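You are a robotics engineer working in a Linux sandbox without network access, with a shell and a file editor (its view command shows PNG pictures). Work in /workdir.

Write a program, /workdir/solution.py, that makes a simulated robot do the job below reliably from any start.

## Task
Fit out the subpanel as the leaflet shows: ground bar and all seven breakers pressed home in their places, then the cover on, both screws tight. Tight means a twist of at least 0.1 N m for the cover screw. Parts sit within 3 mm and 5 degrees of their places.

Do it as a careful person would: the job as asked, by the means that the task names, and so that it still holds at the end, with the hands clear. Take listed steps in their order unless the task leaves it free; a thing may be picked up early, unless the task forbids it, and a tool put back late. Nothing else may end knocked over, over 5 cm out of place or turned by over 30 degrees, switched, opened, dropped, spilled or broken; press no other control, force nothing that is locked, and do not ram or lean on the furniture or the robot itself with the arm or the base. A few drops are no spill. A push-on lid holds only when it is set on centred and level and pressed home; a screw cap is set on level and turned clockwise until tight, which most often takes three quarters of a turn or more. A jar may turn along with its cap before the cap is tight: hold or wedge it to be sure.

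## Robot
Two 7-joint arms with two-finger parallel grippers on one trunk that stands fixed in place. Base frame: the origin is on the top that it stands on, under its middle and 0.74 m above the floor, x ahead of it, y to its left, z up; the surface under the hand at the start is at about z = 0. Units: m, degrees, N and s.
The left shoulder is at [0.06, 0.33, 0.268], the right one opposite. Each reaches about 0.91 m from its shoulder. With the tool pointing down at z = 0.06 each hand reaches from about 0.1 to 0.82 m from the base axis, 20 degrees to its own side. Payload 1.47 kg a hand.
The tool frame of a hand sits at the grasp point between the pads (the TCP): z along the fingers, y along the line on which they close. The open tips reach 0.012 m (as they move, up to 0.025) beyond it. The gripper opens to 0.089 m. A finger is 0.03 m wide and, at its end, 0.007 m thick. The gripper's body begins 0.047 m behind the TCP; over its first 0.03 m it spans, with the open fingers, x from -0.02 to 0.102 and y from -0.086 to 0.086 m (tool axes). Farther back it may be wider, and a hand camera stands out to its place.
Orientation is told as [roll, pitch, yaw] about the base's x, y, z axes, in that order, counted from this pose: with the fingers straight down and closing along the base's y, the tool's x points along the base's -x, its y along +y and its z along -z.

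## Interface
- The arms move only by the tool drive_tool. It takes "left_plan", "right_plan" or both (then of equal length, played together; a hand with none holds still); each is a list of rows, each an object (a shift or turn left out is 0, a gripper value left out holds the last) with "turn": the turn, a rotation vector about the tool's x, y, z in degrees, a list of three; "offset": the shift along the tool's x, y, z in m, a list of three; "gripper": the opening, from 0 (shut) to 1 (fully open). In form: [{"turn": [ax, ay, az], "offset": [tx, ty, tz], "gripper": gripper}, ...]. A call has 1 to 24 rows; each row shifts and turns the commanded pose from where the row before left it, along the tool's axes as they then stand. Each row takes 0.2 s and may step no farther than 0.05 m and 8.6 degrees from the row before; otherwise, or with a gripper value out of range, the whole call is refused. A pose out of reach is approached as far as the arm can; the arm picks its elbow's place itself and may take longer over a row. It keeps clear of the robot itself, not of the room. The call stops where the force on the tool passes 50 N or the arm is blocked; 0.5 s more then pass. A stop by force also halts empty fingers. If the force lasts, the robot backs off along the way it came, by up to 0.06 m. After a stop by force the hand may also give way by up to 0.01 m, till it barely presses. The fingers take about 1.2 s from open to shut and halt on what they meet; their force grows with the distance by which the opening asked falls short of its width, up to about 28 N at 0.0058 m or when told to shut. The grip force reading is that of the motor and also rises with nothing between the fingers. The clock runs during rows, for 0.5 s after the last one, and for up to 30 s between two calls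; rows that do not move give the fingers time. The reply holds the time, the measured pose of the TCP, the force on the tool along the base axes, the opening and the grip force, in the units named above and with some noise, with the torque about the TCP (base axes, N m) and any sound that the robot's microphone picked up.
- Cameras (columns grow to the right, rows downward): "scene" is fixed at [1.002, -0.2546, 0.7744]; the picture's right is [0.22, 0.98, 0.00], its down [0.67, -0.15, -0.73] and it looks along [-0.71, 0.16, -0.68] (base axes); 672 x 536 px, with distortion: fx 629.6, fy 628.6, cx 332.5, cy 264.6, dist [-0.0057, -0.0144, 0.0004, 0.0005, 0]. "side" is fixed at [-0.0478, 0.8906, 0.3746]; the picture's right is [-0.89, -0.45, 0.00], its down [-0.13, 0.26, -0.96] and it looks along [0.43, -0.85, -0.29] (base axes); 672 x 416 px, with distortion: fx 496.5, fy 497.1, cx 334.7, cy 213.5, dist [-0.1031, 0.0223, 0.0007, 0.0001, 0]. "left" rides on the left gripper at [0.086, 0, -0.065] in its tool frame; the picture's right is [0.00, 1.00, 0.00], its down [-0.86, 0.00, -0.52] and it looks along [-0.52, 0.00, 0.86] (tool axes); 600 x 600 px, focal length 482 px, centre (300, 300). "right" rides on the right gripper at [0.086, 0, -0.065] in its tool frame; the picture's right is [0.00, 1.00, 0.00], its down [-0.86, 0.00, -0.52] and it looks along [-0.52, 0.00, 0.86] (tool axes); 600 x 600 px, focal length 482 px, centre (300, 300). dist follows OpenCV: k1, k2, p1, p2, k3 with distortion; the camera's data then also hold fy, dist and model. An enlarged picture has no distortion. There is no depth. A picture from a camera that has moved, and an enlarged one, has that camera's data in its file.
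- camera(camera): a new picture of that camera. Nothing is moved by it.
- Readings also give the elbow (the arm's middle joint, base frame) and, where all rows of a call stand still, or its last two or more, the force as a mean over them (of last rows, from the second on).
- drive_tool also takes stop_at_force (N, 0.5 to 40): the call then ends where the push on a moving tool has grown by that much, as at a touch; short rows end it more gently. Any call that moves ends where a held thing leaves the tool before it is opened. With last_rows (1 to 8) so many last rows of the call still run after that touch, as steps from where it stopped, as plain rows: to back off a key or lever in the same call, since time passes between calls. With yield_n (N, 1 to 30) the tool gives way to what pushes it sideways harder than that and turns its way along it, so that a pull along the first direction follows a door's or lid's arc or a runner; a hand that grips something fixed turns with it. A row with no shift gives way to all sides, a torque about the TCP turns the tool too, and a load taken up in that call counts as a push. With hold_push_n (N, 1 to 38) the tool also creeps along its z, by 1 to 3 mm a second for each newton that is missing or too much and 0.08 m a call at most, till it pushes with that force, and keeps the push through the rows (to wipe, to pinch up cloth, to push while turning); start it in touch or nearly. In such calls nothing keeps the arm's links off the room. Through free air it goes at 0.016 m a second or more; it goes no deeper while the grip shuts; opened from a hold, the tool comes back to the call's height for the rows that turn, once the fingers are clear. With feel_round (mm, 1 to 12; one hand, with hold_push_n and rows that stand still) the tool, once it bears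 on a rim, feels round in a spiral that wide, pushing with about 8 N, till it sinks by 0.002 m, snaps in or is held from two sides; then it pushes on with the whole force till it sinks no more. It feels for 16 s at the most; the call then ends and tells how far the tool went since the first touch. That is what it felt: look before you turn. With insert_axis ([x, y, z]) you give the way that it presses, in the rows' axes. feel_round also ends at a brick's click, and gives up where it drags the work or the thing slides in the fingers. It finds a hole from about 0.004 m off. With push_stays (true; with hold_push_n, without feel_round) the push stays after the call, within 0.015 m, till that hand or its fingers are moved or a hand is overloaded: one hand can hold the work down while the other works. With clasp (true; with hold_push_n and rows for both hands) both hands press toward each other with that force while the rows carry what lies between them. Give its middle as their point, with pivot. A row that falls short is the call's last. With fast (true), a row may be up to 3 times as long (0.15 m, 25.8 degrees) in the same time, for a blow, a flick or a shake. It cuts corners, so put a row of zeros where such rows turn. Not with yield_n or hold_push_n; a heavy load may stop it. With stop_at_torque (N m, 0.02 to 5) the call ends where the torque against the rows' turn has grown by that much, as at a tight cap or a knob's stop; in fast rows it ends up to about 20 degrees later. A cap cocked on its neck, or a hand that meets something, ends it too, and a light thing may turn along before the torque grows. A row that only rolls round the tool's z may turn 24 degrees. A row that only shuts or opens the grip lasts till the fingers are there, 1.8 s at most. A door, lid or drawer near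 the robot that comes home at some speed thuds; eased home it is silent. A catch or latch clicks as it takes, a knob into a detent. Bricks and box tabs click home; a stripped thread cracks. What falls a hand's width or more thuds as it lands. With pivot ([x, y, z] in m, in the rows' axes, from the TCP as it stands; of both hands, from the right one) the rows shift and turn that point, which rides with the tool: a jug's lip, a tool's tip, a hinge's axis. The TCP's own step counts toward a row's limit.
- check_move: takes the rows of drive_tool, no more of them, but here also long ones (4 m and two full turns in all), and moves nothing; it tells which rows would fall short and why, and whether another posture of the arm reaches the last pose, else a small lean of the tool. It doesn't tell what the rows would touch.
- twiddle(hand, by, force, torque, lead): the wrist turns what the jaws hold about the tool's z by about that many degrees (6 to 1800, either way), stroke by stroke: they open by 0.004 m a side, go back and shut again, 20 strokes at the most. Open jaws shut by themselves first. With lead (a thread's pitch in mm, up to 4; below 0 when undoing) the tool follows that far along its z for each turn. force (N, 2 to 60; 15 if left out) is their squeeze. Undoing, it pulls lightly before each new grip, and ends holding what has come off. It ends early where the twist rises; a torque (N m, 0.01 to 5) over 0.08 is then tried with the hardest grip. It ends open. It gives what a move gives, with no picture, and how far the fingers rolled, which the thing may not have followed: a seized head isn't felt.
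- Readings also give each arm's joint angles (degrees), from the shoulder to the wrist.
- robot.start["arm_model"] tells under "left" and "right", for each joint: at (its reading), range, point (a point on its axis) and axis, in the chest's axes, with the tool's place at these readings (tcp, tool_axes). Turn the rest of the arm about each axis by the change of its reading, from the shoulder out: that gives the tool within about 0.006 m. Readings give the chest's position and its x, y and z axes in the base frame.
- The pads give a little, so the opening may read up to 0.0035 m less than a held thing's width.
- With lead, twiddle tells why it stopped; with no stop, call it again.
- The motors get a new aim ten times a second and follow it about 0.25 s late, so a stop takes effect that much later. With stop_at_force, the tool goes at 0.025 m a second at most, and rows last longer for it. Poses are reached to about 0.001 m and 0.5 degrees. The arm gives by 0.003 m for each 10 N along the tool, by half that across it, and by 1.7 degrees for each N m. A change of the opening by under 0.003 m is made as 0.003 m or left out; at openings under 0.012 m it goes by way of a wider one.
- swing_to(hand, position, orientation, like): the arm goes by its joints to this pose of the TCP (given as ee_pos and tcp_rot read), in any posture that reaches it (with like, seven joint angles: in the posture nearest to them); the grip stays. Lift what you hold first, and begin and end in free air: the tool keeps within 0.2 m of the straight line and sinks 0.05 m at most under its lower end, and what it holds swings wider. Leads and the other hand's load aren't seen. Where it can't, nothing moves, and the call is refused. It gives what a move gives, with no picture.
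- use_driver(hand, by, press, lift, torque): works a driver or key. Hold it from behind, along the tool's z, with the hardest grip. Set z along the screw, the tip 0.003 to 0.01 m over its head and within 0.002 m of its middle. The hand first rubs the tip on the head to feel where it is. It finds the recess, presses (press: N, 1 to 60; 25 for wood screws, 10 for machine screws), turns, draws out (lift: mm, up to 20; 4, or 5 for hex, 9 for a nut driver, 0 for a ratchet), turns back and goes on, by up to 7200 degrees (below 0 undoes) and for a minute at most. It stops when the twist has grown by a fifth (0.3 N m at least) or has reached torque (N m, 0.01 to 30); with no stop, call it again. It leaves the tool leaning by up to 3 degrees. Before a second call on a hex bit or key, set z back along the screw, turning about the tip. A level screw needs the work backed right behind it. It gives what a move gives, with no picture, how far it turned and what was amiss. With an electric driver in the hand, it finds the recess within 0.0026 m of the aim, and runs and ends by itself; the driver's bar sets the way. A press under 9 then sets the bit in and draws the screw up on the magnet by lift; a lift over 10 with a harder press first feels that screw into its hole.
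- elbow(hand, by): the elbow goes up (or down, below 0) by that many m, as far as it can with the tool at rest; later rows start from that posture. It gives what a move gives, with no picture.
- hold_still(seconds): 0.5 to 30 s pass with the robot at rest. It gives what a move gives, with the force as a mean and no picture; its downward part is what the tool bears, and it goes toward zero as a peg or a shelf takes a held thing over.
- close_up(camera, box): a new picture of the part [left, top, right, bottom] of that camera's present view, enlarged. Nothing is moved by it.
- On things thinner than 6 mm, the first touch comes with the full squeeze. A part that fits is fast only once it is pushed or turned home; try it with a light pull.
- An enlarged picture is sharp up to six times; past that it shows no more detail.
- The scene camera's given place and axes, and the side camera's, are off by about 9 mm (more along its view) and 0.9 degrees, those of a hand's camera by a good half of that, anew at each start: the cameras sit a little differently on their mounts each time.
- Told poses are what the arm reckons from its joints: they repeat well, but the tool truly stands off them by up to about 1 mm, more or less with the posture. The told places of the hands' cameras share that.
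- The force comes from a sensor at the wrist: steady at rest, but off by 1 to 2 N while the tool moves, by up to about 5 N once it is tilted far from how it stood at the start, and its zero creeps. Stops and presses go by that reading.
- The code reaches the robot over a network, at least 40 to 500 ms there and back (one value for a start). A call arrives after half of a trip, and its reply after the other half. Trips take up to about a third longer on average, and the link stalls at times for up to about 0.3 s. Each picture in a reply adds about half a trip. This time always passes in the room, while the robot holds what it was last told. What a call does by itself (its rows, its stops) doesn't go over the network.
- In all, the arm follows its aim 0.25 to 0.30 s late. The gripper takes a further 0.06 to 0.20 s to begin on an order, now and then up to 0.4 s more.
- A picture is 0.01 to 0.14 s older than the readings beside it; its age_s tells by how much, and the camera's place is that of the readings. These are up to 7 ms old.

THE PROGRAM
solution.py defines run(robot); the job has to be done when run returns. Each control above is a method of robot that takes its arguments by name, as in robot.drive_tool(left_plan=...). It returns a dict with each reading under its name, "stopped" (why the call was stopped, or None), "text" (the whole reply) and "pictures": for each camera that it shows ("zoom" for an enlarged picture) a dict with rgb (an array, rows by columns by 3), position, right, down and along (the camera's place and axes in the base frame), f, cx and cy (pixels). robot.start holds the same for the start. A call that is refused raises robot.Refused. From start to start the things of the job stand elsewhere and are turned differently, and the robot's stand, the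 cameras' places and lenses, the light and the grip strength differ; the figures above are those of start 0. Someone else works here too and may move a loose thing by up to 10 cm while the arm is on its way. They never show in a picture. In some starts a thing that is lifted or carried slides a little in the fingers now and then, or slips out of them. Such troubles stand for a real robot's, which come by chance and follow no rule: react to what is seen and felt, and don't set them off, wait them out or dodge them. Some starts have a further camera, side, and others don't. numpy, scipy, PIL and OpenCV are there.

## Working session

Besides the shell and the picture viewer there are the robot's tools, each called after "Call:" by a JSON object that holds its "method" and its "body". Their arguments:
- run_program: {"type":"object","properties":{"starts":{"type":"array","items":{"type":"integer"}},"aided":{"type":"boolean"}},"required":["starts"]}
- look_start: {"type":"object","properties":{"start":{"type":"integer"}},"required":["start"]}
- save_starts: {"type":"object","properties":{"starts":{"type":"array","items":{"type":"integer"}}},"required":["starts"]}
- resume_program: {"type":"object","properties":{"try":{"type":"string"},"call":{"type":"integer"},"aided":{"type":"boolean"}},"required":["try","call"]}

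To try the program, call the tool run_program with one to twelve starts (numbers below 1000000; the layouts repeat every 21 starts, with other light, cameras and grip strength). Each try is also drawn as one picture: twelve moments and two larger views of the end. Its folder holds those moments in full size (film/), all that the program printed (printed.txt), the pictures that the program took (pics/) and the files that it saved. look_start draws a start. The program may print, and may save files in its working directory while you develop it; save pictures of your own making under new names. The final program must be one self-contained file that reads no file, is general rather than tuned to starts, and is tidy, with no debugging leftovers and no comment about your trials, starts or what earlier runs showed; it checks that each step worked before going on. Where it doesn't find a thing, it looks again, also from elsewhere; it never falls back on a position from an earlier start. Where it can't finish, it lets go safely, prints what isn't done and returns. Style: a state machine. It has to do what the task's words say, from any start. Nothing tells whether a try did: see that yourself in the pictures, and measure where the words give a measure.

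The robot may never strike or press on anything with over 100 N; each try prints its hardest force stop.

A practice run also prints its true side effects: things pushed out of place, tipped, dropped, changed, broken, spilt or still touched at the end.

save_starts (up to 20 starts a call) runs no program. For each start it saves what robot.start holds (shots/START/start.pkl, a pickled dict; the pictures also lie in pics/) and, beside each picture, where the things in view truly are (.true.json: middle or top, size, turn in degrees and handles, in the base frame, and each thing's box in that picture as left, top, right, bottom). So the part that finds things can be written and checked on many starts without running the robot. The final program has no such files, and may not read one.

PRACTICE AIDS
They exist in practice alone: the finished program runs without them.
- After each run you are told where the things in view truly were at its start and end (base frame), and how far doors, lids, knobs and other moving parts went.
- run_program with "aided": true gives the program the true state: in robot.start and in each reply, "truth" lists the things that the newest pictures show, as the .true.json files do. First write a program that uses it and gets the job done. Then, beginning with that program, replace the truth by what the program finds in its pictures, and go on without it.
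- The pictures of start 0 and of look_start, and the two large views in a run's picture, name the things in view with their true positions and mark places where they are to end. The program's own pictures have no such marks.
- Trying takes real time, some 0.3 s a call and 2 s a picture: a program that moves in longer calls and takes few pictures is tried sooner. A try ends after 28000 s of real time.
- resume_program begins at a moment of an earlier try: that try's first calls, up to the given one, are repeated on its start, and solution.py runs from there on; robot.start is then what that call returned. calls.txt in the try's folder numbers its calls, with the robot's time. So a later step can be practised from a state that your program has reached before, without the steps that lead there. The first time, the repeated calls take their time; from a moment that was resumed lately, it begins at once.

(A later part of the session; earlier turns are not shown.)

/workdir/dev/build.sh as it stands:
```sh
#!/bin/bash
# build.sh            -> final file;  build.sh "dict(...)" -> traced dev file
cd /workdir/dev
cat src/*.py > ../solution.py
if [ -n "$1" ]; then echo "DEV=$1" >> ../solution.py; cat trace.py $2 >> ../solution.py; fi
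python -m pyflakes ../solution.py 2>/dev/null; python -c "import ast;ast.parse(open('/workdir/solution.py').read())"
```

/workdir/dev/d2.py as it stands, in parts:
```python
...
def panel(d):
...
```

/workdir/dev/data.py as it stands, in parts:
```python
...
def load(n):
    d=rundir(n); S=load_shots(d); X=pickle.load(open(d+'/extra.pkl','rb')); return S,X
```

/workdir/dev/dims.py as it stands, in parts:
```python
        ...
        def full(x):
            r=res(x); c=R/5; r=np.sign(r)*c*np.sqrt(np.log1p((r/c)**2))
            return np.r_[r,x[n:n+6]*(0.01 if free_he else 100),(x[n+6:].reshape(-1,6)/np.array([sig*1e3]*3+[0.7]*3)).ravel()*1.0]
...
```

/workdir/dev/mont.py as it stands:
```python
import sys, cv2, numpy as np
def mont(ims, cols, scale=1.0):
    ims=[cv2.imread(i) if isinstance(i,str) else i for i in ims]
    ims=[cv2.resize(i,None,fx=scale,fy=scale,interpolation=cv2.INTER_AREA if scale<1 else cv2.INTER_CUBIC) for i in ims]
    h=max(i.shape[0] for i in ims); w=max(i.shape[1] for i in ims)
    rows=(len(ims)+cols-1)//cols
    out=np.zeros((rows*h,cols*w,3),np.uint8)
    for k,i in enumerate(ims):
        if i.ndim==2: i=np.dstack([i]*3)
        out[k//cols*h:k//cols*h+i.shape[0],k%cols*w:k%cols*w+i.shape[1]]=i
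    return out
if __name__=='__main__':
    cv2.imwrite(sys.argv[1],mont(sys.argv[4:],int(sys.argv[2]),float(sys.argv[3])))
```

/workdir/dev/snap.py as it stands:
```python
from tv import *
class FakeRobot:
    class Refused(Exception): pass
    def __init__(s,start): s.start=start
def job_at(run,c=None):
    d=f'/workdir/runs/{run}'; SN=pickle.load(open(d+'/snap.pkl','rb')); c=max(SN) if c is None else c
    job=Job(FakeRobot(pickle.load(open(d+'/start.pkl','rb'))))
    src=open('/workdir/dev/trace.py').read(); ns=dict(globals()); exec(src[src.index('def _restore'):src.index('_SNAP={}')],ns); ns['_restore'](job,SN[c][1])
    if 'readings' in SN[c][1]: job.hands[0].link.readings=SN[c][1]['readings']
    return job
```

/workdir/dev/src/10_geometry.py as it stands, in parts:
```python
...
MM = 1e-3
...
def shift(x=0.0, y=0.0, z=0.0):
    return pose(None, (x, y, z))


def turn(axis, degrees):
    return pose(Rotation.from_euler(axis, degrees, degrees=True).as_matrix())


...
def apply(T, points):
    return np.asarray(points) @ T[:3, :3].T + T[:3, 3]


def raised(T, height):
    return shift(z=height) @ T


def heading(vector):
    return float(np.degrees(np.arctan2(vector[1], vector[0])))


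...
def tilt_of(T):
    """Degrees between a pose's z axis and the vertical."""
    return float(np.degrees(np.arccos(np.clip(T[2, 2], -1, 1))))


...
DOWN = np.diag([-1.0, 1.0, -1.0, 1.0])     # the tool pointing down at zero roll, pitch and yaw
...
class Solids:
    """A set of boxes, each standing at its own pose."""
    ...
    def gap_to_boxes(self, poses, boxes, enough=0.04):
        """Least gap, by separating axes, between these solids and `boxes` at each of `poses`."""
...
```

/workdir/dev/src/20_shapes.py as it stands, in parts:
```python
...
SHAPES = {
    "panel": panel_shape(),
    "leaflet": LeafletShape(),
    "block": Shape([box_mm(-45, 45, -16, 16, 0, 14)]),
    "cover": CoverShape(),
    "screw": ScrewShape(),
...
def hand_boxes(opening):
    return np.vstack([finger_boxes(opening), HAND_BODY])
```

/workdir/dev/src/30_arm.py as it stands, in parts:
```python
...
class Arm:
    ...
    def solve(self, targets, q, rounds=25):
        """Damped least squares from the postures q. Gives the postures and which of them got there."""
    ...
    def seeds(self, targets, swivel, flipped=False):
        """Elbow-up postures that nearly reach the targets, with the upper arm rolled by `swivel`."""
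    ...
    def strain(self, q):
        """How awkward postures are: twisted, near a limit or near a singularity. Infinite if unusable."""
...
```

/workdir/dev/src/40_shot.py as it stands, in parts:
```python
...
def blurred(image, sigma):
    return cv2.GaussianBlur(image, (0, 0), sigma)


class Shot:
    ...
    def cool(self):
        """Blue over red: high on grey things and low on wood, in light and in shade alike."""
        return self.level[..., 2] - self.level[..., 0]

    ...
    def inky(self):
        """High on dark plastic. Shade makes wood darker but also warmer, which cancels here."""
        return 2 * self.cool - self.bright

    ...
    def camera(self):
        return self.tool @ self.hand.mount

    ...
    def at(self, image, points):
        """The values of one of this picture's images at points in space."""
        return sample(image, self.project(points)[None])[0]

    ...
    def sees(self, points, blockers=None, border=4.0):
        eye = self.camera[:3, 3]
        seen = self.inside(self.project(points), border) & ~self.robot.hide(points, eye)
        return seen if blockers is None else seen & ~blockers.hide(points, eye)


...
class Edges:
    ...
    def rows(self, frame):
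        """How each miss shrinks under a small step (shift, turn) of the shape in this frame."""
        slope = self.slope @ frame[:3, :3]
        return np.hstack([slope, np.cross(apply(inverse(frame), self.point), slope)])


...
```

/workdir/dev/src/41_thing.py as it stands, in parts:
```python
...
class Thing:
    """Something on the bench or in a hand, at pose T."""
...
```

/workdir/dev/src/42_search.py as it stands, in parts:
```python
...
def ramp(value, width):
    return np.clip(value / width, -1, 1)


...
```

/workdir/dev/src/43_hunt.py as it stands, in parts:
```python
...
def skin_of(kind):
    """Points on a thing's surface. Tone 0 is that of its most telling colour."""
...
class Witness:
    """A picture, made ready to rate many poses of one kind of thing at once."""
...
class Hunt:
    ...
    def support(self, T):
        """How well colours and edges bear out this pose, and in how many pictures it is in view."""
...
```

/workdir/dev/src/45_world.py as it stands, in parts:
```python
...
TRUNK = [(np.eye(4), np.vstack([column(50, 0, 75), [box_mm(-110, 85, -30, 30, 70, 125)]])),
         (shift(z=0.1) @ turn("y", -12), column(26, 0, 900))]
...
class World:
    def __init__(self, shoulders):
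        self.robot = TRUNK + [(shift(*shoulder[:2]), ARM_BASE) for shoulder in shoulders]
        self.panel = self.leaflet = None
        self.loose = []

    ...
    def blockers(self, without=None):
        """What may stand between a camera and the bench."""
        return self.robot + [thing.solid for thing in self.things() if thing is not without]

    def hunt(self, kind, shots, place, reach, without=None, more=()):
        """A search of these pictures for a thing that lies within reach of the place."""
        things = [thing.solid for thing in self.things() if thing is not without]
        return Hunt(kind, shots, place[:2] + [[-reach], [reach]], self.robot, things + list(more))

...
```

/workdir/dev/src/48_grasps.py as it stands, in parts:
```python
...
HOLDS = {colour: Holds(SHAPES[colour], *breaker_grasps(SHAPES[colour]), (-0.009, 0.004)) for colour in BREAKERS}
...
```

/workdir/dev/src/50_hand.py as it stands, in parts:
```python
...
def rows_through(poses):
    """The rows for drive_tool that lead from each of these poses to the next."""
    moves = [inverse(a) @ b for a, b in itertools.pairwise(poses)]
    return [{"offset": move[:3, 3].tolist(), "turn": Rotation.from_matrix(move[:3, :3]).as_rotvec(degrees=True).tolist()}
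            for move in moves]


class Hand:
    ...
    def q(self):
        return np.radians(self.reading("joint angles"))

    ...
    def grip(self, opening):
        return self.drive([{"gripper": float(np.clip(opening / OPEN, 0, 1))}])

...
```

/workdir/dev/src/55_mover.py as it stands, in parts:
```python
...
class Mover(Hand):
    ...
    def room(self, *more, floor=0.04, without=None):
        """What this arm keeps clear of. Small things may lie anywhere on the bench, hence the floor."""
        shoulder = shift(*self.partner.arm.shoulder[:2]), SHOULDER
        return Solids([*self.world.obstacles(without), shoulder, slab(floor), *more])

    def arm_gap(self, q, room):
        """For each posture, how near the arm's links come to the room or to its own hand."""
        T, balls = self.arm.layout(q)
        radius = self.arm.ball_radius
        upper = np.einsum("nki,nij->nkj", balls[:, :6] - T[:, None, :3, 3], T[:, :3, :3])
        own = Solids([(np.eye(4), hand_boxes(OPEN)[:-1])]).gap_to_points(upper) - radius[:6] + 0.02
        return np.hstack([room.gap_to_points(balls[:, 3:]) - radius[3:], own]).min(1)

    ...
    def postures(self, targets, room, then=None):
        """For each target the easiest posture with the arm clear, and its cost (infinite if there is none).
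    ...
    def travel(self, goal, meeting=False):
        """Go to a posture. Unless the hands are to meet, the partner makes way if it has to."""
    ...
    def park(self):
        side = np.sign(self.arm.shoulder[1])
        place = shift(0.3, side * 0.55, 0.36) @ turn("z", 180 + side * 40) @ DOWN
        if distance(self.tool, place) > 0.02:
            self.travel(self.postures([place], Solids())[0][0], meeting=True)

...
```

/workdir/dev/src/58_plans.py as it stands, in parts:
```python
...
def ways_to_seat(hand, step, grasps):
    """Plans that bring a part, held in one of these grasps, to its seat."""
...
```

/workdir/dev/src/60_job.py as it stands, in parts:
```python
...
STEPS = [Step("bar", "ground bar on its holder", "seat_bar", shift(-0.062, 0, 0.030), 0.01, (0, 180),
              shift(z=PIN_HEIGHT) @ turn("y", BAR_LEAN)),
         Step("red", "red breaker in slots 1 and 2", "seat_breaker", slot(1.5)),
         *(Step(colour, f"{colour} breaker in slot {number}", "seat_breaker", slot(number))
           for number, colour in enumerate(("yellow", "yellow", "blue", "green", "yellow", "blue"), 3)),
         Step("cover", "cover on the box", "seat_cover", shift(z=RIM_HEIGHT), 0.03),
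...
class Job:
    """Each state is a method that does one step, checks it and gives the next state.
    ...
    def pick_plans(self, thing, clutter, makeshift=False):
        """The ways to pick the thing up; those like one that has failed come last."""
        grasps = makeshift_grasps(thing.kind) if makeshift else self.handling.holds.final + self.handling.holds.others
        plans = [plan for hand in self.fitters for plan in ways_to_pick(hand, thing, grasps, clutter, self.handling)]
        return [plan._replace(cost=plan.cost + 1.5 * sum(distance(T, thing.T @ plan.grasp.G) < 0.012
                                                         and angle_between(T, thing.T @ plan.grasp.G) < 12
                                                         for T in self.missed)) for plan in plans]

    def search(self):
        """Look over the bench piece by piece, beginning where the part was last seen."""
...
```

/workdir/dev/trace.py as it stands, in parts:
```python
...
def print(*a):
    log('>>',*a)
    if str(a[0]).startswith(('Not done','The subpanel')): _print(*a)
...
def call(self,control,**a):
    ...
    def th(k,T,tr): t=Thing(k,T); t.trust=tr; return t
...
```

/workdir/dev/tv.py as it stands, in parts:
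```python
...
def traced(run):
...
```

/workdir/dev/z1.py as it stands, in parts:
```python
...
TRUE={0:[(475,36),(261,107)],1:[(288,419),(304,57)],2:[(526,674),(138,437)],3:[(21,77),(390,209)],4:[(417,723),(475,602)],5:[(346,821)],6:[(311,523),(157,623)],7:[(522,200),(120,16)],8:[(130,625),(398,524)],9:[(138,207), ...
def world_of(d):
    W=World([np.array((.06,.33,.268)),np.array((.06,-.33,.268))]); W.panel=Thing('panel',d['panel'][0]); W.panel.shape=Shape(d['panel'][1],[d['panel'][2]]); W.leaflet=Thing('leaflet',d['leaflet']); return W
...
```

```bash
cd /workdir/dev; cat > z2.py <<'E'
from z1 import *
C=pickle.load(open('cases.pkl','rb')); G={}; rows=[]
for c in C:
    run=c['run']; get=G.setdefault(run,traced(run)[0]) if run not in G else G[run]
    T=c['T']; m=apply(T,SHAPES['screw'].middle); lay=int(run.split('start')[1])%21
    known=any(np.hypot(*(m[:2]*1000-p))<4 for p in TRUE[lay]); W=world_of(c['snap']); B=Solids(W.blockers())
    fe=[]
    for k in c['cs']:
        s=get(k)[0]; P=apply(T,skin_of('screw')[:,:3]); P=P[P[:,2]>np.median(P[:,2])]
        if s.sees(P,B).mean()<.5: continue
        per=s.focal*MM/np.linalg.norm(m-s.camera[:3,3])
        ring=np.array([m+(.019*np.cos(a),.019*np.sin(a),-m[2]) for a in np.arange(0,6.28,.2)])
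        gl=blurred(np.abs(blurred(s.bright,.3*per)-blurred(s.bright,1.2*per)),per)
        fe.append((np.median(s.at(s.cool,P))-np.median(s.at(s.cool,ring)),np.median(s.at(s.cool,P))-np.percentile(s.cool[::4,::4],15),np.median(s.at(s.cool,P)),np.median(s.at(gl,P)),np.median(s.at(gl,ring))))
    fe=np.mean(fe,0) if fe else np.full(5,np.nan); rows.append((c,known,fe,m))
pickle.dump(rows,open('rows.pkl','wb'))
for st in('examine','pick','search'):
    v=np.array([np.r_[c['rating'][:2],fe] for c,k,fe,m in rows if k and c['state']==st and c['rating'][2]>.5 and np.isfinite(fe[0])])
    print(st,'true',len(v),'cols: colour edges ringcool pctcool abscool glint ringglint'); print(np.round(np.percentile(v,(0,5,50,100),axis=0),3).tolist())
last=None
for c,k,fe,m in rows:
    key=(c['run'],c['state'],tuple((m[:2]*100).round()))
    if not k and key!=last and c['state']!='pick' and c['rating'][1]>.3 and c['rating'][2]>1: print(c['run'][:3]+c['run'][9:],c['state'][:2],c['cs'][0],int(c['ok']),(m*1000).round().astype(int),c['rating'],np.round(fe[[0,3]],3).tolist()); last=key
E
python z2.py 2>&1 | cut -c1-200
```

```text
examine true 73 cols: colour edges ringcool pctcool abscool glint ringglint
[[0.05, 0.26, 0.091, 0.265, -0.519, 0.077, 0.004], [0.204, 0.472, 0.179, 0.3, -0.492, 0.082, 0.005], [0.59, 0.59, 0.326, 0.452, -0.35, 0.112, 0.008], [1.22, 0.66, 0.474, 0.633, -0.124, 0.159, 0.019]]
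pick true 48 cols: colour edges ringcool pctcool abscool glint ringglint
[[0.2, 0.42, 0.07, 0.178, -0.62, 0.058, 0.005], [0.244, 0.52, 0.116, 0.273, -0.5, 0.078, 0.005], [0.72, 0.615, 0.354, 0.447, -0.292, 0.118, 0.008], [1.27, 0.81, 0.607, 0.733, -0.033, 0.199, 0.042]]
search true 13 cols: colour edges ringcool pctcool abscool glint ringglint
[[0.58, 0.34, 0.125, 0.208, -0.42, 0.04, 0.004], [0.634, 0.346, 0.146, 0.219, -0.415, 0.04, 0.004], [0.73, 0.4, 0.257, 0.326, -0.284, 0.048, 0.005], [1.19, 0.59, 0.579, 0.488, -0.05, 0.071, 0.007]]
02921 ex 504 1 [417 196   5] [0.41, 0.57, 3.0] [0.2879999876022339, 0.10499999672174454]
02921 ex 605 1 [291 201   5] [0.82, 0.6, 3.0] [0.2770000100135803, 0.10199999809265137]
02922 ex 607 1 [291 -10   4] [1.09, 0.55, 3.0] [0.2460000067949295, 0.09600000083446503]
02923 ex 632 1 [191 626   3] [0.63, 0.56, 3.0] [0.2029999941587448, 0.10700000077486038]
02938 ex 644 1 [289 702   4] [0.67, 0.59, 3.0] [0.19200000166893005, 0.0860000029206276]
04163 ex 577 1 [410 201   5] [0.5, 0.56, 3.0] [0.296999990940094, 0.09700000286102295]
04163 se 669 0 [278  69  67] [0.01, 0.33, 2.94] [0.32100000977516174, 0.03500000014901161]
04163 se 723 1 [435 356   3] [0.78, 0.49, 3.0] [0.257999986410141, 0.05400000140070915]
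04163 ex 729 1 [435 357   5] [0.52, 0.53, 3.0] [0.25, 0.1080000028014183]
04163 ex 824 1 [288 200   3] [0.77, 0.5, 3.0] [0.3009999990463257, 0.09200000017881393]
04164 ex 654 1 [289 -11   2] [1.08, 0.55, 3.0] [0.31299999356269836, 0.08799999952316284]
04165 ex 692 1 [200 631   4] [0.72, 0.6, 3.0] [0.1420000046491623, 0.09600000083446503]
04168 ex 695 1 [281 275   5] [0.78, 0.63, 3.0] [0.289000004529953, 0.13699999451637268]
04168 ex 732 1 [291 190   5] [1.05, 0.56, 3.0] [0.30300000309944153, 0.10199999809265137]
04172 ex 592 1 [200 120   4] [0.58, 0.54, 3.0] [0.26499998569488525, 0.10599999874830246]
04176 ex 660 1 [292 299   4] [0.8, 0.56, 3.0] [0.2529999911785126, 0.0949999988079071]
04176 ex 768 1 [ 202 -182    4] [0.91, 0.58, 3.0] [0.19200000166893005, 0.07999999821186066]
04179 se 589 0 [482 319  16] [0.34, 0.31, 3.0] [0.15000000596046448, 0.07599999755620956]
04179 se 601 0 [493 305  42] [0.11, 0.39, 2.0] [-0.06700000166893005, 0.05900000035762787]
04179 se 609 0 [366 119  67] [0.13, 0.31, 2.93] [0.1459999978542328, 0.03200000151991844]
04179 se 619 0 [520 210  94] [-0.02, 0.35, 2.0] [0.014999999664723873, 0.12200000137090683]
04179 se 619 0 [481 130  15] [-0.0, 0.35, 2.0] [0.3580000102519989, 0.06599999964237213]
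04179 se 652 0 [161  84  11] [0.06, 0.32, 3.0] [0.3580000102519989, 0.0860000029206276]
04179 se 658 0 [ 31 374   8] [0.06, 0.4, 1.21] [nan, nan]
04179 se 683 1 [197 -12   9] [0.42, 0.36, 3.0] [0.12800000607967377, 0.00800000037997961]
04179 ex 689 0 [202 -12   9] [0.5, 0.31, 3.0] [0.17499999701976776, 0.014999999664723873]
04179 se 725 0 [ 187 -310    9] [0.06, 0.62, 3.0] [0.26499998569488525, 0.1850000023841858]
04179 se 725 0 [ 261 -314    8] [0.01, 0.58, 3.0] [0.23499999940395355, 0.21199999749660492]
04179 se 725 0 [ 187 -310    9] [0.07, 0.62, 3.0] [0.26499998569488525, 0.18400000035762787]
04179 se 733 0 [ 400 -303   18] [0.12, 0.56, 3.0] [0.3310000002384186, 0.1120000034570694]
04179 se 733 0 [ 402 -312    8] [0.01, 0.53, 3.0] [0.2919999957084656, 0.1509999930858612]
04179 se 733 0 [ 400 -303   18] [0.14, 0.56, 3.0] [0.3109999895095825, 0.11900000274181366]
04179 se 741 0 [  34 -289   15] [0.07, 0.38, 1.44] [nan, nan]
04179 se 772 0 [520 194  95] [-0.03, 0.39, 2.0] [-0.006000000052154064, 0.11999999731779099]
04179 se 772 0 [481 107  13] [0.0, 0.32, 1.99] [0.2070000022649765, 0.07699999958276749]
04179 se 796 0 [493 304  42] [0.06, 0.38, 2.0] [-0.07199999690055847, 0.05700000002980232]
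04179 se 796 0 [495 309  45] [0.26, 0.35, 2.0] [-0.052000001072883606, 0.04600000008940697]
04179 se 855 0 [232 499   8] [0.69, 0.34, 2.98] [0.15000000596046448, 0.0430000014603138]
04179 se 885 0 [482 324  19] [0.29, 0.32, 3.0] [0.19499999284744263, 0.08100000023841858]
04179 se 891 1 [232 500   8] [0.87, 0.37, 3.0] [0.1550000011920929, 0.04399999976158142]
04179 ex 897 1 [230 501   7] [0.54, 0.4, 3.0] [0.12099999934434891, 0.057999998331069946]
042100 ex 670 1 [200 -10   3] [1.18, 0.61, 3.0] [0.4009999930858612, 0.0989999994635582]
042100 ex 699 1 [260 -39   4] [1.16, 0.59, 3.0] [0.2750000059604645, 0.10899999737739563]
042100 ex 725 1 [259 -70   3] [1.14, 0.69, 3.0] [0.33799999952316284, 0.11599999666213989]
042100 ex 751 1 [260 -99   4] [1.11, 0.59, 3.0] [0.27799999713897705, 0.10499999672174454]
042100 ex 780 1 [ 260 -129    4] [1.03, 0.62, 3.0] [0.3190000057220459, 0.10899999737739563]
042100 ex 810 1 [ 259 -159    3] [1.19, 0.62, 3.0] [0.38499999046325684, 0.10899999737739563]
042100 ex 900 1 [ 260 -129    4] [1.06, 0.63, 3.0] [0.3370000123977661, 0.1080000028014183]
04284 ex 513 1 [411 199   4] [0.54, 0.62, 3.0] [0.2549999952316284, 0.09300000220537186]
04284 ex 620 1 [291 200   4] [0.61, 0.49, 3.0] [0.2199999988079071, 0.09399999678134918]
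04293 se 1060 0 [ 234 -207    9] [0.16, 0.57, 3.0] [0.35199999809265137, 0.21299999952316284]
04293 se 1066 1 [251  82   8] [0.38, 0.45, 3.0] [0.17499999701976776, 0.013000000268220901]
04293 ex 1072 0 [251  85  10] [0.55, 0.31, 3.0] [0.17599999904632568, 0.017999999225139618]
04293 ex 1132 1 [250  83   9] [0.51, 0.4, 3.0] [0.17000000178813934, 0.017000000923871994]
```

```bash
cd /workdir/dev; cat > z3.py <<'E'
from z1 import *
rows=pickle.load(open('rows.pkl','rb')); G={}; NS=Witness.__init__.__globals__; old=NS['tones_of']
def make(th,w,gth,gw,within):
    def tones(kind,shot,per_mm):
        dark = ramp(shot.inky - np.percentile(shot.inky[::4, ::4], 25) - 1.9, 0.35)
        cool = ramp(shot.cool - np.percentile(shot.cool[::4, ::4], 15) - th, w)
        glints = blurred(np.abs(blurred(shot.bright, 0.3 * per_mm) - blurred(shot.bright, 1.2 * per_mm)), per_mm)
        m=np.minimum(np.minimum(cool,-dark),ramp(glints-gth,gw))
        return np.dstack([m - np.maximum(blurred(m, within * per_mm), -0.5) - 0.5,dark])
    return tones
V=[old,make(.2,.12,.025,.015,5),make(.14,.08,.025,.015,5),make(.14,.08,.025,.015,8),make(.1,.08,.028,.012,8)]
out=[]
for c,k,fe,m in rows:
    run=c['run']; get=G.setdefault(run,traced(run)[0]) if run not in G else G[run]
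    W=world_of(c['snap']); shots=[get(x)[0] for x in c['cs']]; r=[]
    for v in V:
        NS['tones_of']=v; r.append(W.hunt('screw',shots,m,.03).support(c['T'])[0])
    true=k or (c['ok'] and c['rating'][1]>.47 and m[2]<.007 and fe[3]>.04)
    out.append((c,true,r,m,fe))
pickle.dump(out,open('z3.pkl','wb'))
for st in('examine','pick','search'):
    v=np.array([r for c,t,r,m,fe in out if t and c['state']==st and c['rating'][2]>.5 and c['rating'][1]>.33])
    print(st,'true',len(v)); print(np.round(np.percentile(v,(0,5,50),axis=0),2).tolist())
last=None
for c,t,r,m,fe in out:
    key=(c['run'],c['state'],tuple((m[:2]*100).round()))
    if not t and key!=last and c['state']!='pick' and c['rating'][1]>.3 and c['rating'][2]>1 and max(r)>.1: print(c['run'][:3]+c['run'][9:],c['state'][:2],c['cs'][0],(m*1000).round().astype(int),c['rating'][1],' '.join(f'{x:.2f}' for x in r)); last=key
E
time python z3.py 2>&1 | cut -c1-200
```

```text
Still running in the background as job /tmp/bash_jobs.1000/1ada38e6b3f3 (pid 19502).
```

```bash
kill -- -$(cat /tmp/bash_jobs.1000/1ada38e6b3f3/pid); cd /workdir/dev; python - <<'E'
s=open('z3.py').read()
s=s.replace("""    for v in V:
        NS['tones_of']=v; r.append(W.hunt('screw',shots,m,.03).support(c['T'])[0])""","""    if c['rating'][1]<.3 or c['rating'][2]<.5: continue
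    H=object.__new__(Hunt); H.kind='screw'; H.shape=SHAPES['screw']; H.witnesses=[Witness('screw',s,np.r_[m[:2],.03],Solids([W.panel.solid])) for s in shots]
    for v in V:
        for w in H.witnesses: w.tones=np.ascontiguousarray(v('screw',w.shot,w.per_mm),np.float32)
        r.append(H.support(c['T'])[0])""").replace("for c,k,fe,m in rows:\n    run","for c,k,fe,m in [r for i,r in enumerate(rows) if not r[1] or r[0]['rating'][0]<.6 or i%4==0]:\n    run")
s=s.replace("V=[old,make(.2,.12,.025,.015,5),make(.14,.08,.025,.015,5),make(.14,.08,.025,.015,8),make(.1,.08,.028,.012,8)]","V=[old,make(.14,.08,.025,.015,5),make(.1,.08,.028,.012,5)]")
open('z3.py','w').write(s)
E
(time python z3.py) > z3.out 2>&1 &
sleep 5; cat > z4.py <<'E'
from snap import *
job=job_at('042_start87',618); th=job.target; print(th.middle)
P=sorted(job.pick_plans(th,job.clutter),key=lambda p:p.cost)
trunk=Solids(TRUNK); 
for p in P[:25]:
    T=th.T@p.grasp.G; q=p.hand.arm.solve(T[None],p.posture[None])[0]
    g=trunk.gap_to_boxes(T[None],hand_boxes(p.grasp.opening),.1)[0]
    print(p.hand.name,f'{p.cost:.1f} w{p.grasp.width*1000:.1f} lean {tilt_of(T@DOWN):.0f}',(T[:3,3]*1000).round(),T[:3,2].round(2),'x',T[:3,0].round(2),np.degrees(q[0]).round(),'hand gap',(g*1000).round().min(),g.argmin(),'arm',round(p.hand.arm_gap(q,trunk)[0]*1000))
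print((hand_boxes(.02)*1000).round().reshape(-1,6))
E
python z4.py
```

```text
[0.02 0.08 0.  ]
left 16.4 w5.2 lean 44 [18. 86. 29.] [ 0.27 -0.64 -0.72] x [-0.28  0.66 -0.69] [  55.  -34.   75.  174. -122.    8.    7.] hand gap 4.0 1 arm 94
left 17.8 w5.2 lean 44 [18. 86. 29.] [ 0.27 -0.64 -0.72] x [-0.28  0.66 -0.69] [  55.  -34.   75.  174. -122.    8.    7.] hand gap 5.0 1 arm 94
[[ -15.   10.   18.   15.   17.   25.]
 [ -15.  -17.   18.   15.  -10.   25.]
 [ -15.   10.  -17.   15.   24.   18.]
 [ -15.  -24.  -17.   15.  -10.   18.]
 [ -16.   10.  -25.   16.   33.  -17.]
 [ -16.  -33.  -25.   16.  -10.  -17.]
 [ -16.    5.  -33.   16.   43.  -25.]
 [ -16.  -43.  -33.   16.   -5.  -25.]
 [ -17.   10.  -95.   17.   55.  -33.]
 [ -17.  -55.  -95.   17.  -10.  -33.]
 [ -26.  -48.  -77.   26.   48.  -47.]
 [ -38.  -52. -155.   38.   52.  -77.]
 [ -56.  -20. -118.  -20.   20.  -70.]
 [  68.  -17.  -92.  104.   17.  -52.]
 [  30.   -6. -128.   75.    6.  -80.]
 [ -46.  -56. -215.   46.   56. -155.]]
```

```bash
cd /workdir/dev; python - <<'E'
import cv2,numpy as np,glob
a=cv2.imread('/workdir/runs/042_start87/film/11_1638s.png') if glob.glob('/workdir/runs/042_start87/film/11_1638s.png') else cv2.imread(sorted(glob.glob('/workdir/runs/042_start87/film/*.png'))[-1])
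print(a.shape, sorted(glob.glob('/workdir/runs/042_start87/film/*.png'))[-4:])
fs=sorted(glob.glob('/workdir/runs/042_start87/film/*.png'))[-4:]
ims=[cv2.imread(f) for f in fs]
cv2.imwrite('/workdir/v/a.png',np.vstack([np.hstack(ims[:2]),np.hstack(ims[2:])]))
E
grep -n "pick call 650" -A14 ../runs/042_start87/log.txt | cut -c1-330; cat z3.out
```

```text
(400, 640, 3) ['/workdir/runs/042_start87/film/08_977s.png', '/workdir/runs/042_start87/film/09_1150s.png', '/workdir/runs/042_start87/film/10_1418s.png', '/workdir/runs/042_start87/film/11_1638s.png']
704:pick call 650 t 1200 cpu 128
705-   polish screw pics[657] ok [0.95, 0.68, 1.0] at [21.1 77.8  4.3] tilt 81
706-   line right left [-0.8  0.2  0.2] a0.1
707-   [659] drive_tool right {'stop_at_force': 4.0} ["right hand out of reach, approached as far as the arm can: row 6 (row 6: the arm would meet the robot's body; short by 0.003 m and 0.0 degrees)"] F [0.2, 0.4, -0.2] z 0.0696 o 0.0324
708-   line right left [  0.3  -0.1 -40.3] a0.1
709-   [660] drive_tool right {'stop_at_force': 4.0} ["right hand out of reach, approached as far as the arm can: row 1 (row 1: the arm would meet the robot's body; short by 0.004 m and 0.0 degrees)"] F [0.1, 0.4, -0.4] z 0.0696 o 0.0324
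710-   line right left [  0.3  -0.1 -40.3] a0.1
711-   feel right left [  0.3  -0.1 -40.3] a0.1 F[ 0.1  0.4 -0.4]
712->> Setback: something is in the way of the right hand.
713-recover call 660 t 1224 cpu 129
714-   line right left [0.2 0.4 0.4] a0.6
715-choose call 661 t 1225 cpu 129
716-examine call 661 t 1225 cpu 129
717-   polish screw pics[664, 670, 674] ok [1.09, 0.61, 3.0] at [21.3 77.6  4.4] tilt 81
718-pick call 675 t 1252 cpu 136
```

View /workdir/v/a.png

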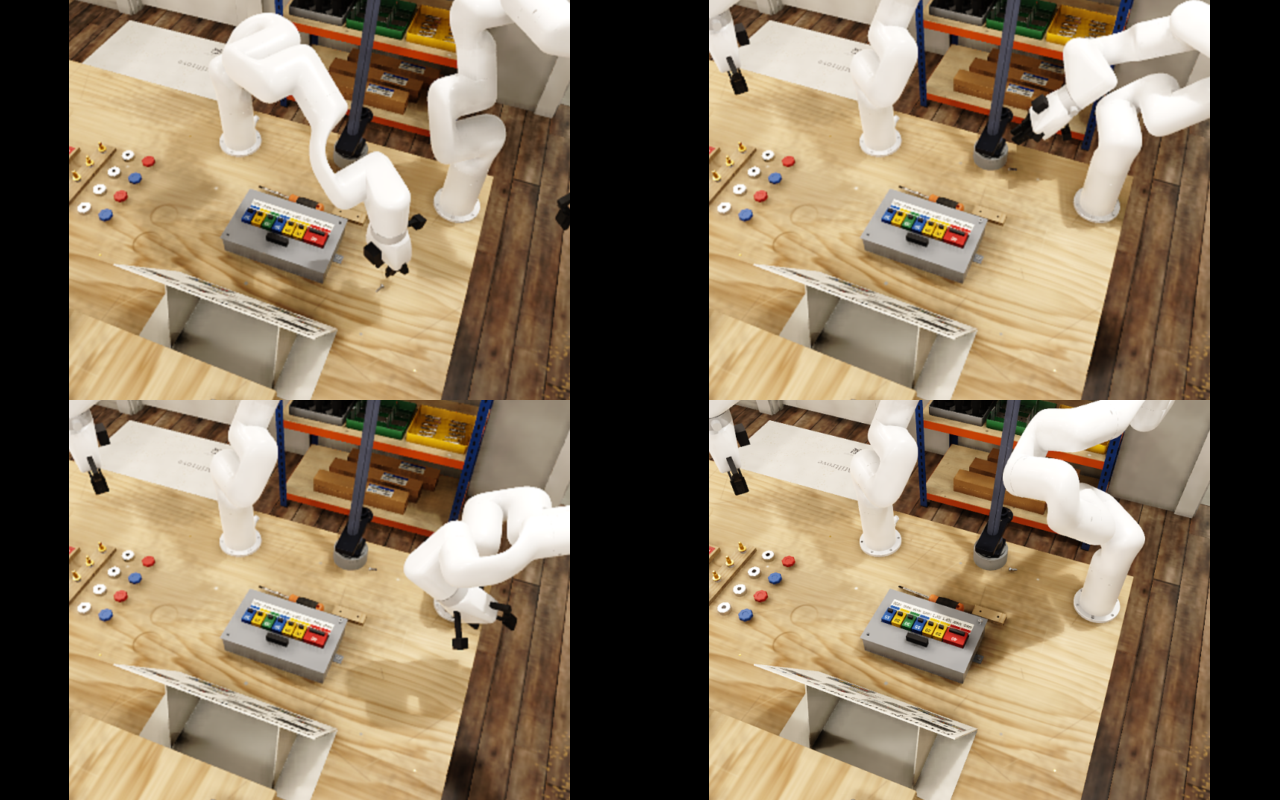

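```bash
cd /workdir/dev; cat z3.out; cat > z5.py <<'E'
from snap import *
job=job_at('042_start100',655); print(job.step.goal,job.world.panel.T[:3,3])
for step in STEPS[9:]:
  for hand in job.hands:
    hand.load=None
    g=HOLDS[step.kind].final
    P=ways_to_seat(hand,step,g); print(step.goal,hand.name,len(P),[round(p.cost,1) for p in sorted(P,key=lambda p:p.cost)[:4]], np.degrees(min(P,key=lambda p:p.cost).posture).round() if P else '')
    if not P:
        T=job.world.panel.T@step.seat@g[0].G
        for h in (0,.04,.085):
            TT=raised(T,h); 
            for sw in (0,.7,-.7,1.4):
                q,ok=hand.arm.solve(TT[None],hand.arm.seeds(TT[None],sw)); print('   ',h,sw,ok,np.degrees(q[0]).round(),hand.arm.strain(q).round(1),hand.arm_gap(q,hand.room(floor=0)).round(3))
print(np.degrees(job.hands[0].arm.limits))
E
python z5.py
```

```text
near screw in its hole [ 0.3   0.24 -0.  ]
near screw in its hole left 0 [] 
    0 0 [False] [-12. -63.   0. 181.   0.  57. 168.] [inf] [-0.01]
    0 0.7 [False] [  15.  -71.  -45.  181.  -45.   69. -163.] [inf] [-0.02]
    0 -0.7 [False] [-38. -71.  45. 181.  45.  69. 139.] [inf] [-0.02]
    0 1.4 [False] [  25.  -81.  -57.  181.  -57.   80. -154.] [inf] [-0.]
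    0.04 0 [ True] [-12. -68.  -0. 181.   0.  67. 168.] [inf] [-0.01]
    0.04 0.7 [ True] [  19.  -77.  -38.  178.  -37.   79. -162.] [9.2] [-0.01]
    0.04 -0.7 [ True] [-43. -77.  38. 178.  37.  79. 139.] [9.2] [-0.01]
    0.04 1.4 [ True] [  32.  -88.  -49.  176.  -48.   90. -151.] [15.9] [0.01]
    0.085 0 [ True] [-12. -70.  -0. 174.   0.  76. 168.] [5.7] [0.01]
    0.085 0.7 [ True] [  24.  -79.  -31.  172.  -31.   86. -161.] [9.4] [0.01]
    0.085 -0.7 [ True] [-47. -79.  31. 172.  31.  86. 137.] [9.3] [-0.01]
    0.085 1.4 [ True] [  38.  -88.  -40.  170.  -40.   96. -149.] [15.5] [0.01]
near screw in its hole right 0 [] 
    0 0 [ True] [  76.   65.   -0.   41.   -0.   74. -103.] [1.] [-0.03]
    0 0.7 [ True] [ 64.  70.  38.  39. -37.  79. -93.] [1.4] [-0.01]
    0 -0.7 [ True] [  89.   70.  -38.   39.   36.   79. -114.] [1.4] [-0.04]
    0 1.4 [ True] [ 58.  78.  68.  37. -65.  87. -88.] [2.] [-0.01]
    0.04 0 [ True] [  76.   65.   -0.   34.   -0.   81. -103.] [1.8] [-0.03]
    0.04 0.7 [ True] [ 66.  69.  38.  32. -35.  85. -95.] [inf] [-0.01]
    0.04 -0.7 [ True] [  87.   69.  -38.   32.   35.   85. -112.] [inf] [-0.04]
    0.04 1.4 [ True] [ 62.  75.  66.  30. -62.  91. -91.] [inf] [-0.01]
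    0.085 0 [False] [  76.   72.    0.   13.   -0.   94. -103.] [inf] [-0.02]
    0.085 0.7 [False] [  76.   69.    5.   19.   -5.   92. -103.] [inf] [-0.02]
    0.085 -0.7 [False] [  79.   63.   -9.   31.    8.   86. -106.] [inf] [-0.02]
    0.085 1.4 [False] [ 67.  66.  37.  31. -33.  89. -95.] [inf] [-0.01]
far screw in its hole left 16 [np.float64(0.2), np.float64(0.2), np.float64(0.2), np.float64(0.2)] [ 35. -14.   0. 143.  -0.  51.  80.]
far screw in its hole right 16 [np.float64(0.2), np.float64(0.2), np.float64(0.2), np.float64(0.2)] [ 56.  17.  -0. 107.  -0.  57.  11.]
near screw tight left 16 [np.float64(3.3), np.float64(3.3), np.float64(3.4), np.float64(3.4)] [-12. -62.   0. 144.   0.  98.  33.]
near screw tight right 0 [] 
    0 0 [False] [  76.   63.    0.   18.   -0.   99. -103.] [inf] [0.03]
    0 0.7 [False] [  78.   74.    6.   -3.   -7.  107. -103.] [inf] [0.02]
    0 -0.7 [False] [  76.   74.   -6.   -3.    6.  107. -104.] [inf] [0.03]
    0 1.4 [False] [ 66.  59.  42.  31. -36.  96. -94.] [inf] [0.02]
    0.04 0 [False] [  77.   63.    0.   12.   -0.  104. -103.] [inf] [0.05]
    0.04 0.7 [False] [ 71.  44.  11.  48.  -8.  86. -99.] [0.4] [0.05]
    0.04 -0.7 [False] [  82.   44.  -10.   48.    7.   86. -107.] [0.5] [0.04]
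    0.04 1.4 [False] [ 69.  56.  35.  28. -30.  99. -96.] [inf] [0.05]
    0.085 0 [False] [  77.   63.    0.    6.   -0.  109. -103.] [inf] [0.06]
    0.085 0.7 [False] [ 66.  45.  27.  43. -20.  94. -95.] [0.9] [0.07]
    0.085 -0.7 [False] [  87.   45.  -26.   43.   19.   94. -112.] [0.9] [0.06]
    0.085 1.4 [False] [ 73.  53.  23.  26. -20. 101. -99.] [inf] [0.07]
far screw tight left 16 [np.float64(0.2), np.float64(0.2), np.float64(0.2), np.float64(0.2)] [ 35. -21.   0. 121.  -0.  80.  80.]
far screw tight right 16 [np.float64(0.2), np.float64(0.2), np.float64(0.2), np.float64(0.2)] [56. 12. -0. 85. -0. 83. 11.]
[[-175.  175.]
 [-116.  118.]
 [-175.  175.]
 [  -3.  181.]
 [-175.  175.]
 [ -95.  178.]
 [-175.  175.]]
```

```bash
cd /workdir/dev; cat z3.out; cat > exp.py <<'E'

def run(robot):
    import re
    job=Job(robot); W=job.world; W.panel=Thing('panel',shift(.345,-.06)); W.leaflet=Thing('leaflet',shift(.53,-.06)); out=[]
    rng=np.random.default_rng(0)
    for hand,place in ((job.hands[1],(.22,.12,.2)),(job.hands[0],(.2,.1,.2))):
        hand.partner.park(); hand.grip(.02)
        q,c=hand.postures([shift(*place)@turn('z',180)@DOWN],hand.room()); hand.travel(q[0])
        for k in range(170):
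            a=np.radians(rng.choice((0,30,55,75,90))); u=np.array((np.cos(a),np.sin(a),0))
            lean=rng.choice((0,15,30,44,60)); az=np.degrees(a)+rng.uniform(-60,30); 
            R=turn('z',az)@turn('y',lean)@turn('z',rng.choice((180,180,0,90,-90)))@DOWN
            z=rng.choice((.03,.03,.03,.07,.12))
            poses=[shift(*(u*r+(0,0,z)))@R for r in np.linspace(.175,.043,23)]
            try: text=hand.link.call('check_move',**{hand.name+'_plan':rows_through([hand.tool,shift(*(u*.2+(0,0,.15)))@R,*poses])})['text']
            except Refusal as e: text=str(e)
            out.append((hand.name,poses,text))
            if k<3: _print(text[:700])
    pickle.dump(out,open('guard.pkl','wb'))
E
./build.sh "dict()" exp.py
```

```text
(no output)
```

Call:
{"method": "run_program", "body": {"starts": [3]}}

```text
start 3: the program ran to its end; ended at 62 s after 348 calls; force stops 0; side effects: none; picture: runs/043_start3/film.png
truly, at the start (base frame, m): steel cover middle [0.304, -0.36, 0.011], turned 173.0 degrees; red double breaker middle [0.467, 0.086, 0.027], turned 51.0 degrees; yellow breaker middle [0.238, 0.171, 0.013], turned 6.0 degrees; yellow breaker middle [0.465, 0.163, 0.013], turned -168.0 degrees; blue breaker middle [0.116, 0.006, 0.013], turned 98.0 degrees; green breaker middle [0.483, -0.019, 0.013], turned -90.0 degrees; yellow breaker middle [0.225, 0.302, 0.013], turned -178.0 degrees; blue breaker middle [0.333, 0.343, 0.013], turned -38.0 degrees; ground bar middle [0.503, 0.28, 0.006], turned 115.0 degrees; cover screw middle [0.021, 0.077, 0.004], turned 174.0 degrees; cover screw middle [0.39, 0.209, 0.004], turned 33.0 degrees; subpanel leaflet middle [0.624, -0.06, 0.133], turned -90.0 degrees; subpanel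 screwdriver middle [0.215, -0.102, 0.015], turned -96.0 degrees; screw block middle [0.208, 0.068, 0.007], turned -90.0 degrees
truly, at the end (base frame, m): steel cover middle [0.304, -0.36, 0.011], turned 173.0 degrees; red double breaker middle [0.467, 0.086, 0.027], turned 51.0 degrees; yellow breaker middle [0.238, 0.171, 0.013], turned 6.0 degrees; yellow breaker middle [0.465, 0.163, 0.013], turned -168.0 degrees; blue breaker middle [0.116, 0.006, 0.013], turned 98.0 degrees; green breaker middle [0.483, -0.019, 0.013], turned -90.0 degrees; yellow breaker middle [0.225, 0.302, 0.013], turned -178.0 degrees; blue breaker middle [0.333, 0.343, 0.013], turned -38.0 degrees; ground bar middle [0.503, 0.28, 0.006], turned 115.0 degrees; cover screw middle [0.021, 0.077, 0.004], turned 174.0 degrees; cover screw middle [0.39, 0.209, 0.004], turned 33.0 degrees; screw block middle [0.208, 0.068, 0.007], turned -90.0 degrees; subpanel screwdriver middle [0.215, -0.102, 0.015], turned -96.0 degrees; blue handwheel middle [0.31, -0.537, 0.01], turned -90.0 degrees; red handwheel middle [0.24, -0.537, 0.01], turned -90.0 degrees; red handwheel middle [0.38, -0.537, 0.01], turned -90.0 degrees
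right hand would fall short: row 1, 2, 3, 4, 5, 6, 7, 8, 9, 10, 11, 12, 13, 14, 15, 16, 17, 18, 19, 20, 21, 22, 23, 24 (row 1: the arm would meet the other arm; short by 0.149 m and 43.0 degrees; no clear posture reaches the last pose from here)
right hand would fall short: row 22, 23, 24 (row 22: the arm would meet the robot's body; short by 0.007 m and 0.0 degrees; no clear posture reaches the last pose from here)
right hand would fall short: row 1, 2, 3, 4, 5, 6, 7, 8, 9, 10, 11, 12, 13, 14, 15, 16, 17, 18, 19, 20, 21, 22, 23, 24 (row 1: the arm would meet the other arm; short by 0.064 m and 27.0 degrees; no clear posture reaches the last pose from here)
left hand would fall short: row 24 (row 24: the arm would meet the robot's body; short by 0.004 m and 0.0 degrees; no clear posture reaches the last pose from here)
left hand would fall short: row 11, 12, 13, 14, 15, 16, 17, 18, 19, 20, 21, 22, 23, 24 (row 11: the arm would meet the robot's body; short by 0.003 m and 0.0 degrees; no clear posture reaches the last pose from here)
left hand would fall short: row 1, 2, 3, 4, 5, 6, 7, 8, 9, 10, 11, 12, 13, 14, 15, 16, 17, 18, 19, 20, 21, 22, 23, 24 (row 1: joint 2, 4 at its end (1 is at the shoulder); short by 0.073 m and 40.0 degrees; no clear posture reaches the last pose from here)
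```

```bash
cd /workdir/dev; cat z3.out; cat > z6.py <<'E'
from lib import *
import re,collections
O=pickle.load(open('../runs/043_start3/guard.pkl','rb')); print(collections.Counter((h,(re.search(r'\(row \d+: ([^;]*)',t) or [0,t[:30]])[1][:32]) for h,_,t in O))
B=hand_boxes(.02); rows=[]
for h,poses,t in O:
    m=re.search(r"\(row (\d+): the arm would meet the robot's body; short by ([\d.]+)",t)
    if not m or int(m[1])<3: continue
    T=poses[int(m[1])-2]; u=T[:3,3]*(1,1,0); r=np.linalg.norm(u); T=shift(*u/r*float(m[2]))@T
    g=[Solids([s]).gap_to_boxes(T[None],B,.2)[0] for s in ((np.eye(4),TRUNK[0][1][:3]),(np.eye(4),TRUNK[0][1][3:]),TRUNK[1])]
    rows.append((h,T)); 
    az=heading(u); 
    if T[2,3]<.04 or len(rows)%3==0: print(h[0],f'az{az:3.0f} r{np.linalg.norm(T[:2,3])*1000:4.0f} z{T[2,3]*1000:4.0f} lean{tilt_of(T@DOWN):3.0f} y.u{T[:3,1]@u/r:5.2f} x.u{T[:3,0]@u/r:5.2f}',' '.join(f'{x.min()*1000:3.0f}[{x.argmin()}]' for x in g))
pickle.dump(rows,open('guard_rows.pkl','wb'))
E
python z6.py | sort | awk 'NR%2==0' | head -70
```

```text
examine true 76
[[0.26, 0.59, 0.56], [0.28, 0.62, 0.66], [0.74, 0.93, 0.92]]
pick true 50
[[0.2, 0.46, 0.32], [0.24, 0.5, 0.43], [0.81, 0.99, 0.97]]
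search true 4
[[0.55, 0.57, 0.57], [0.55, 0.58, 0.58], [0.71, 0.89, 0.87]]
04163 se 669 [278  69  67] 0.33 0.08 0.20 0.20
04179 se 609 [366 119  67] 0.31 0.13 0.17 0.17
04179 se 652 [161  84  11] 0.32 0.11 0.10 0.12
04179 se 658 [ 31 374   8] 0.4 0.12 0.18 0.16
04179 se 683 [197 -12   9] 0.36 0.41 0.04 0.01
04179 ex 689 [202 -12   9] 0.31 0.50 0.14 0.04
04179 se 725 [ 187 -310    9] 0.62 0.22 -0.01 0.01
04179 se 733 [ 400 -303   18] 0.56 0.26 0.05 0.05
04179 se 733 [ 402 -312    8] 0.53 0.27 0.10 0.14
04179 se 733 [ 400 -303   18] 0.56 0.23 0.11 0.12
04179 se 855 [232 499   8] 0.34 0.69 0.87 0.86
04179 ex 897 [230 501   7] 0.4 0.61 0.83 0.85
04293 se 1060 [ 234 -207    9] 0.57 0.15 -0.38 -0.36
04293 se 1066 [251  82   8] 0.45 0.38 0.06 -0.01
04293 ex 1072 [251  85  10] 0.31 0.55 0.26 0.16
04293 ex 1132 [250  83   9] 0.4 0.51 0.24 0.16

real	3m21.580s
user	3m19.417s
sys	0m1.070s
l az  0 r  59 z 120 lean 60 y.u 0.40 x.u-0.46  19[0] -31[1]   3[1]
l az  0 r  75 z  30 lean  0 y.u 0.40 x.u 0.92  -6[9] -37[10] -10[12]
l az  0 r  76 z  30 lean 15 y.u 0.41 x.u 0.88  -1[3] -34[10]  11[12]
l az  0 r  78 z  30 lean 15 y.u-0.73 x.u-0.66  -9[6] -47[10]   7[11]
l az  0 r  82 z  30 lean 15 y.u 0.96 x.u-0.06  -4[7] -47[9]  18[9]
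l az  0 r  83 z  30 lean 30 y.u 0.84 x.u-0.25   1[3] -36[9]  30[9]
l az  0 r  84 z  30 lean 60 y.u 0.13 x.u 0.50   3[1]  15[9]  76[10]
l az  0 r  87 z  30 lean 60 y.u-0.52 x.u 0.43   3[0]  11[8]  65[10]
l az  0 r  88 z  30 lean 60 y.u-0.48 x.u 0.29   5[0]  -2[6]  52[6]
l az  0 r  96 z  30 lean  0 y.u 1.00 x.u 0.08 -10[9] -45[9]  14[9]
l az 30 r  46 z 120 lean 30 y.u 0.84 x.u 0.23  15[0] -22[0] -10[3]
l az 30 r  47 z 120 lean 44 y.u-0.36 x.u 0.67  17[1] -28[2]  -9[0]
l az 30 r  73 z  70 lean 44 y.u-0.71 x.u 0.51 -12[0] -29[4]  30[4]
l az 30 r  78 z  30 lean 15 y.u 0.74 x.u 0.64 -13[7] -28[12]   7[9]
l az 30 r  82 z  30 lean 15 y.u-0.34 x.u-0.91  -3[2] -27[13] -19[13]
l az 30 r  83 z  30 lean 44 y.u 0.26 x.u-0.69  -3[1] -10[13]  20[13]
l az 30 r  84 z  30 lean 30 y.u 0.86 x.u-0.09  -4[3] -20[9]  28[9]
l az 30 r  84 z  30 lean 60 y.u 0.50 x.u 0.06  -4[1]  -3[9]  49[7]
l az 30 r  86 z  30 lean 60 y.u-0.49 x.u 0.15  -2[0]   1[6]  49[6]
l az 30 r  87 z  30 lean 60 y.u-0.49 x.u 0.21  -1[0]   2[6]  49[6]
l az 30 r  92 z  30 lean 15 y.u-0.19 x.u-0.95   9[0] -27[13] -22[13]
l az 30 r  95 z  30 lean  0 y.u 1.00 x.u-0.00 -12[9] -29[10]   9[9]
l az 30 r 124 z 120 lean 44 y.u 0.61 x.u-0.57  46[1]  11[3]  52[1]
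l az 55 r  61 z  70 lean 15 y.u-0.69 x.u-0.70 -18[2]  -9[13]  -5[10]
l az 55 r  72 z  70 lean 30 y.u-0.68 x.u 0.64 -13[2] -24[8]  24[12]
l az 55 r  77 z  30 lean  0 y.u 0.55 x.u-0.83  -9[9] -24[9]  -6[13]
l az 55 r  78 z  30 lean 15 y.u-0.76 x.u-0.62 -12[6] -23[13]   6[11]
l az 55 r  81 z  30 lean 44 y.u 0.80 x.u-0.43  -2[3] -16[9]  22[13]
l az 55 r  85 z  30 lean  0 y.u-0.81 x.u-0.59 -12[8] -30[13]  -6[11]
l az 55 r  87 z  30 lean 60 y.u-0.64 x.u 0.39  -1[2]   5[10]  59[10]
l az 55 r  89 z  30 lean  0 y.u-0.93 x.u-0.38 -12[8] -17[11]  -0[11]
l az 75 r 117 z 120 lean  0 y.u 0.16 x.u-0.99  45[1]  42[10] -11[13]
r az  0 r  48 z 120 lean 30 y.u 0.68 x.u-0.64  16[0] -34[1]  -8[3]
r az  0 r  62 z  70 lean 30 y.u-0.84 x.u-0.25 -18[0] -35[4]   6[8]
r az  0 r  69 z  70 lean 30 y.u 0.24 x.u 0.84 -10[1] -24[7]  36[5]
r az  0 r  75 z  70 lean  0 y.u 0.46 x.u 0.89   1[3] -30[7]  -2[12]
r az  0 r  77 z  30 lean 15 y.u 0.37 x.u-0.90   0[3] -32[10] -17[13]
r az  0 r  81 z  30 lean 44 y.u 0.38 x.u 0.67  -2[1]  -4[12]  57[12]
r az  0 r  81 z  30 lean 44 y.u-0.79 x.u 0.44  -2[2] -15[12]  39[10]
r az  0 r  83 z  30 lean 44 y.u 0.68 x.u-0.53  -0[3] -10[13]  24[13]
r az  0 r  84 z  30 lean 44 y.u 0.72 x.u-0.08   3[1] -19[9]  39[9]
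r az  0 r  84 z  30 lean 60 y.u-0.06 x.u 0.50   4[0]  17[4]  77[8]
r az  0 r  87 z  30 lean 60 y.u 0.42 x.u-0.45   3[1]  -0[13]  55[13]
r az  0 r 168 z  30 lean 30 y.u-0.27 x.u-0.83  71[13]  17[13]  79[13]
r az 30 r  71 z  30 lean  0 y.u-0.14 x.u 0.99  -3[9] -37[10] -15[12]
r az 30 r  73 z  30 lean 15 y.u 0.32 x.u 0.91 -11[3] -22[10]   4[12]
r az 30 r  77 z  30 lean 15 y.u-0.70 x.u 0.69  -7[2] -41[10]   7[12]
r az 30 r  83 z  30 lean  0 y.u 0.91 x.u 0.42 -15[7] -25[12]  -3[11]
r az 30 r  83 z  30 lean 30 y.u 0.83 x.u-0.27  -3[3] -23[9]  24[9]
r az 30 r  85 z  30 lean 60 y.u 0.24 x.u 0.49  -3[1]  19[4]  73[9]
r az 30 r  87 z  30 lean 60 y.u-0.29 x.u 0.48  -0[0]  14[8]  76[10]
r az 55 r  53 z 120 lean 60 y.u-0.59 x.u 0.40  19[0] -17[2]  -5[0]
r az 55 r  78 z  30 lean 44 y.u 0.44 x.u 0.79  -3[1]  -4[12]  21[9]
r az 55 r  86 z  30 lean 60 y.u-0.52 x.u 0.43  -4[2]   9[8]  65[10]
```

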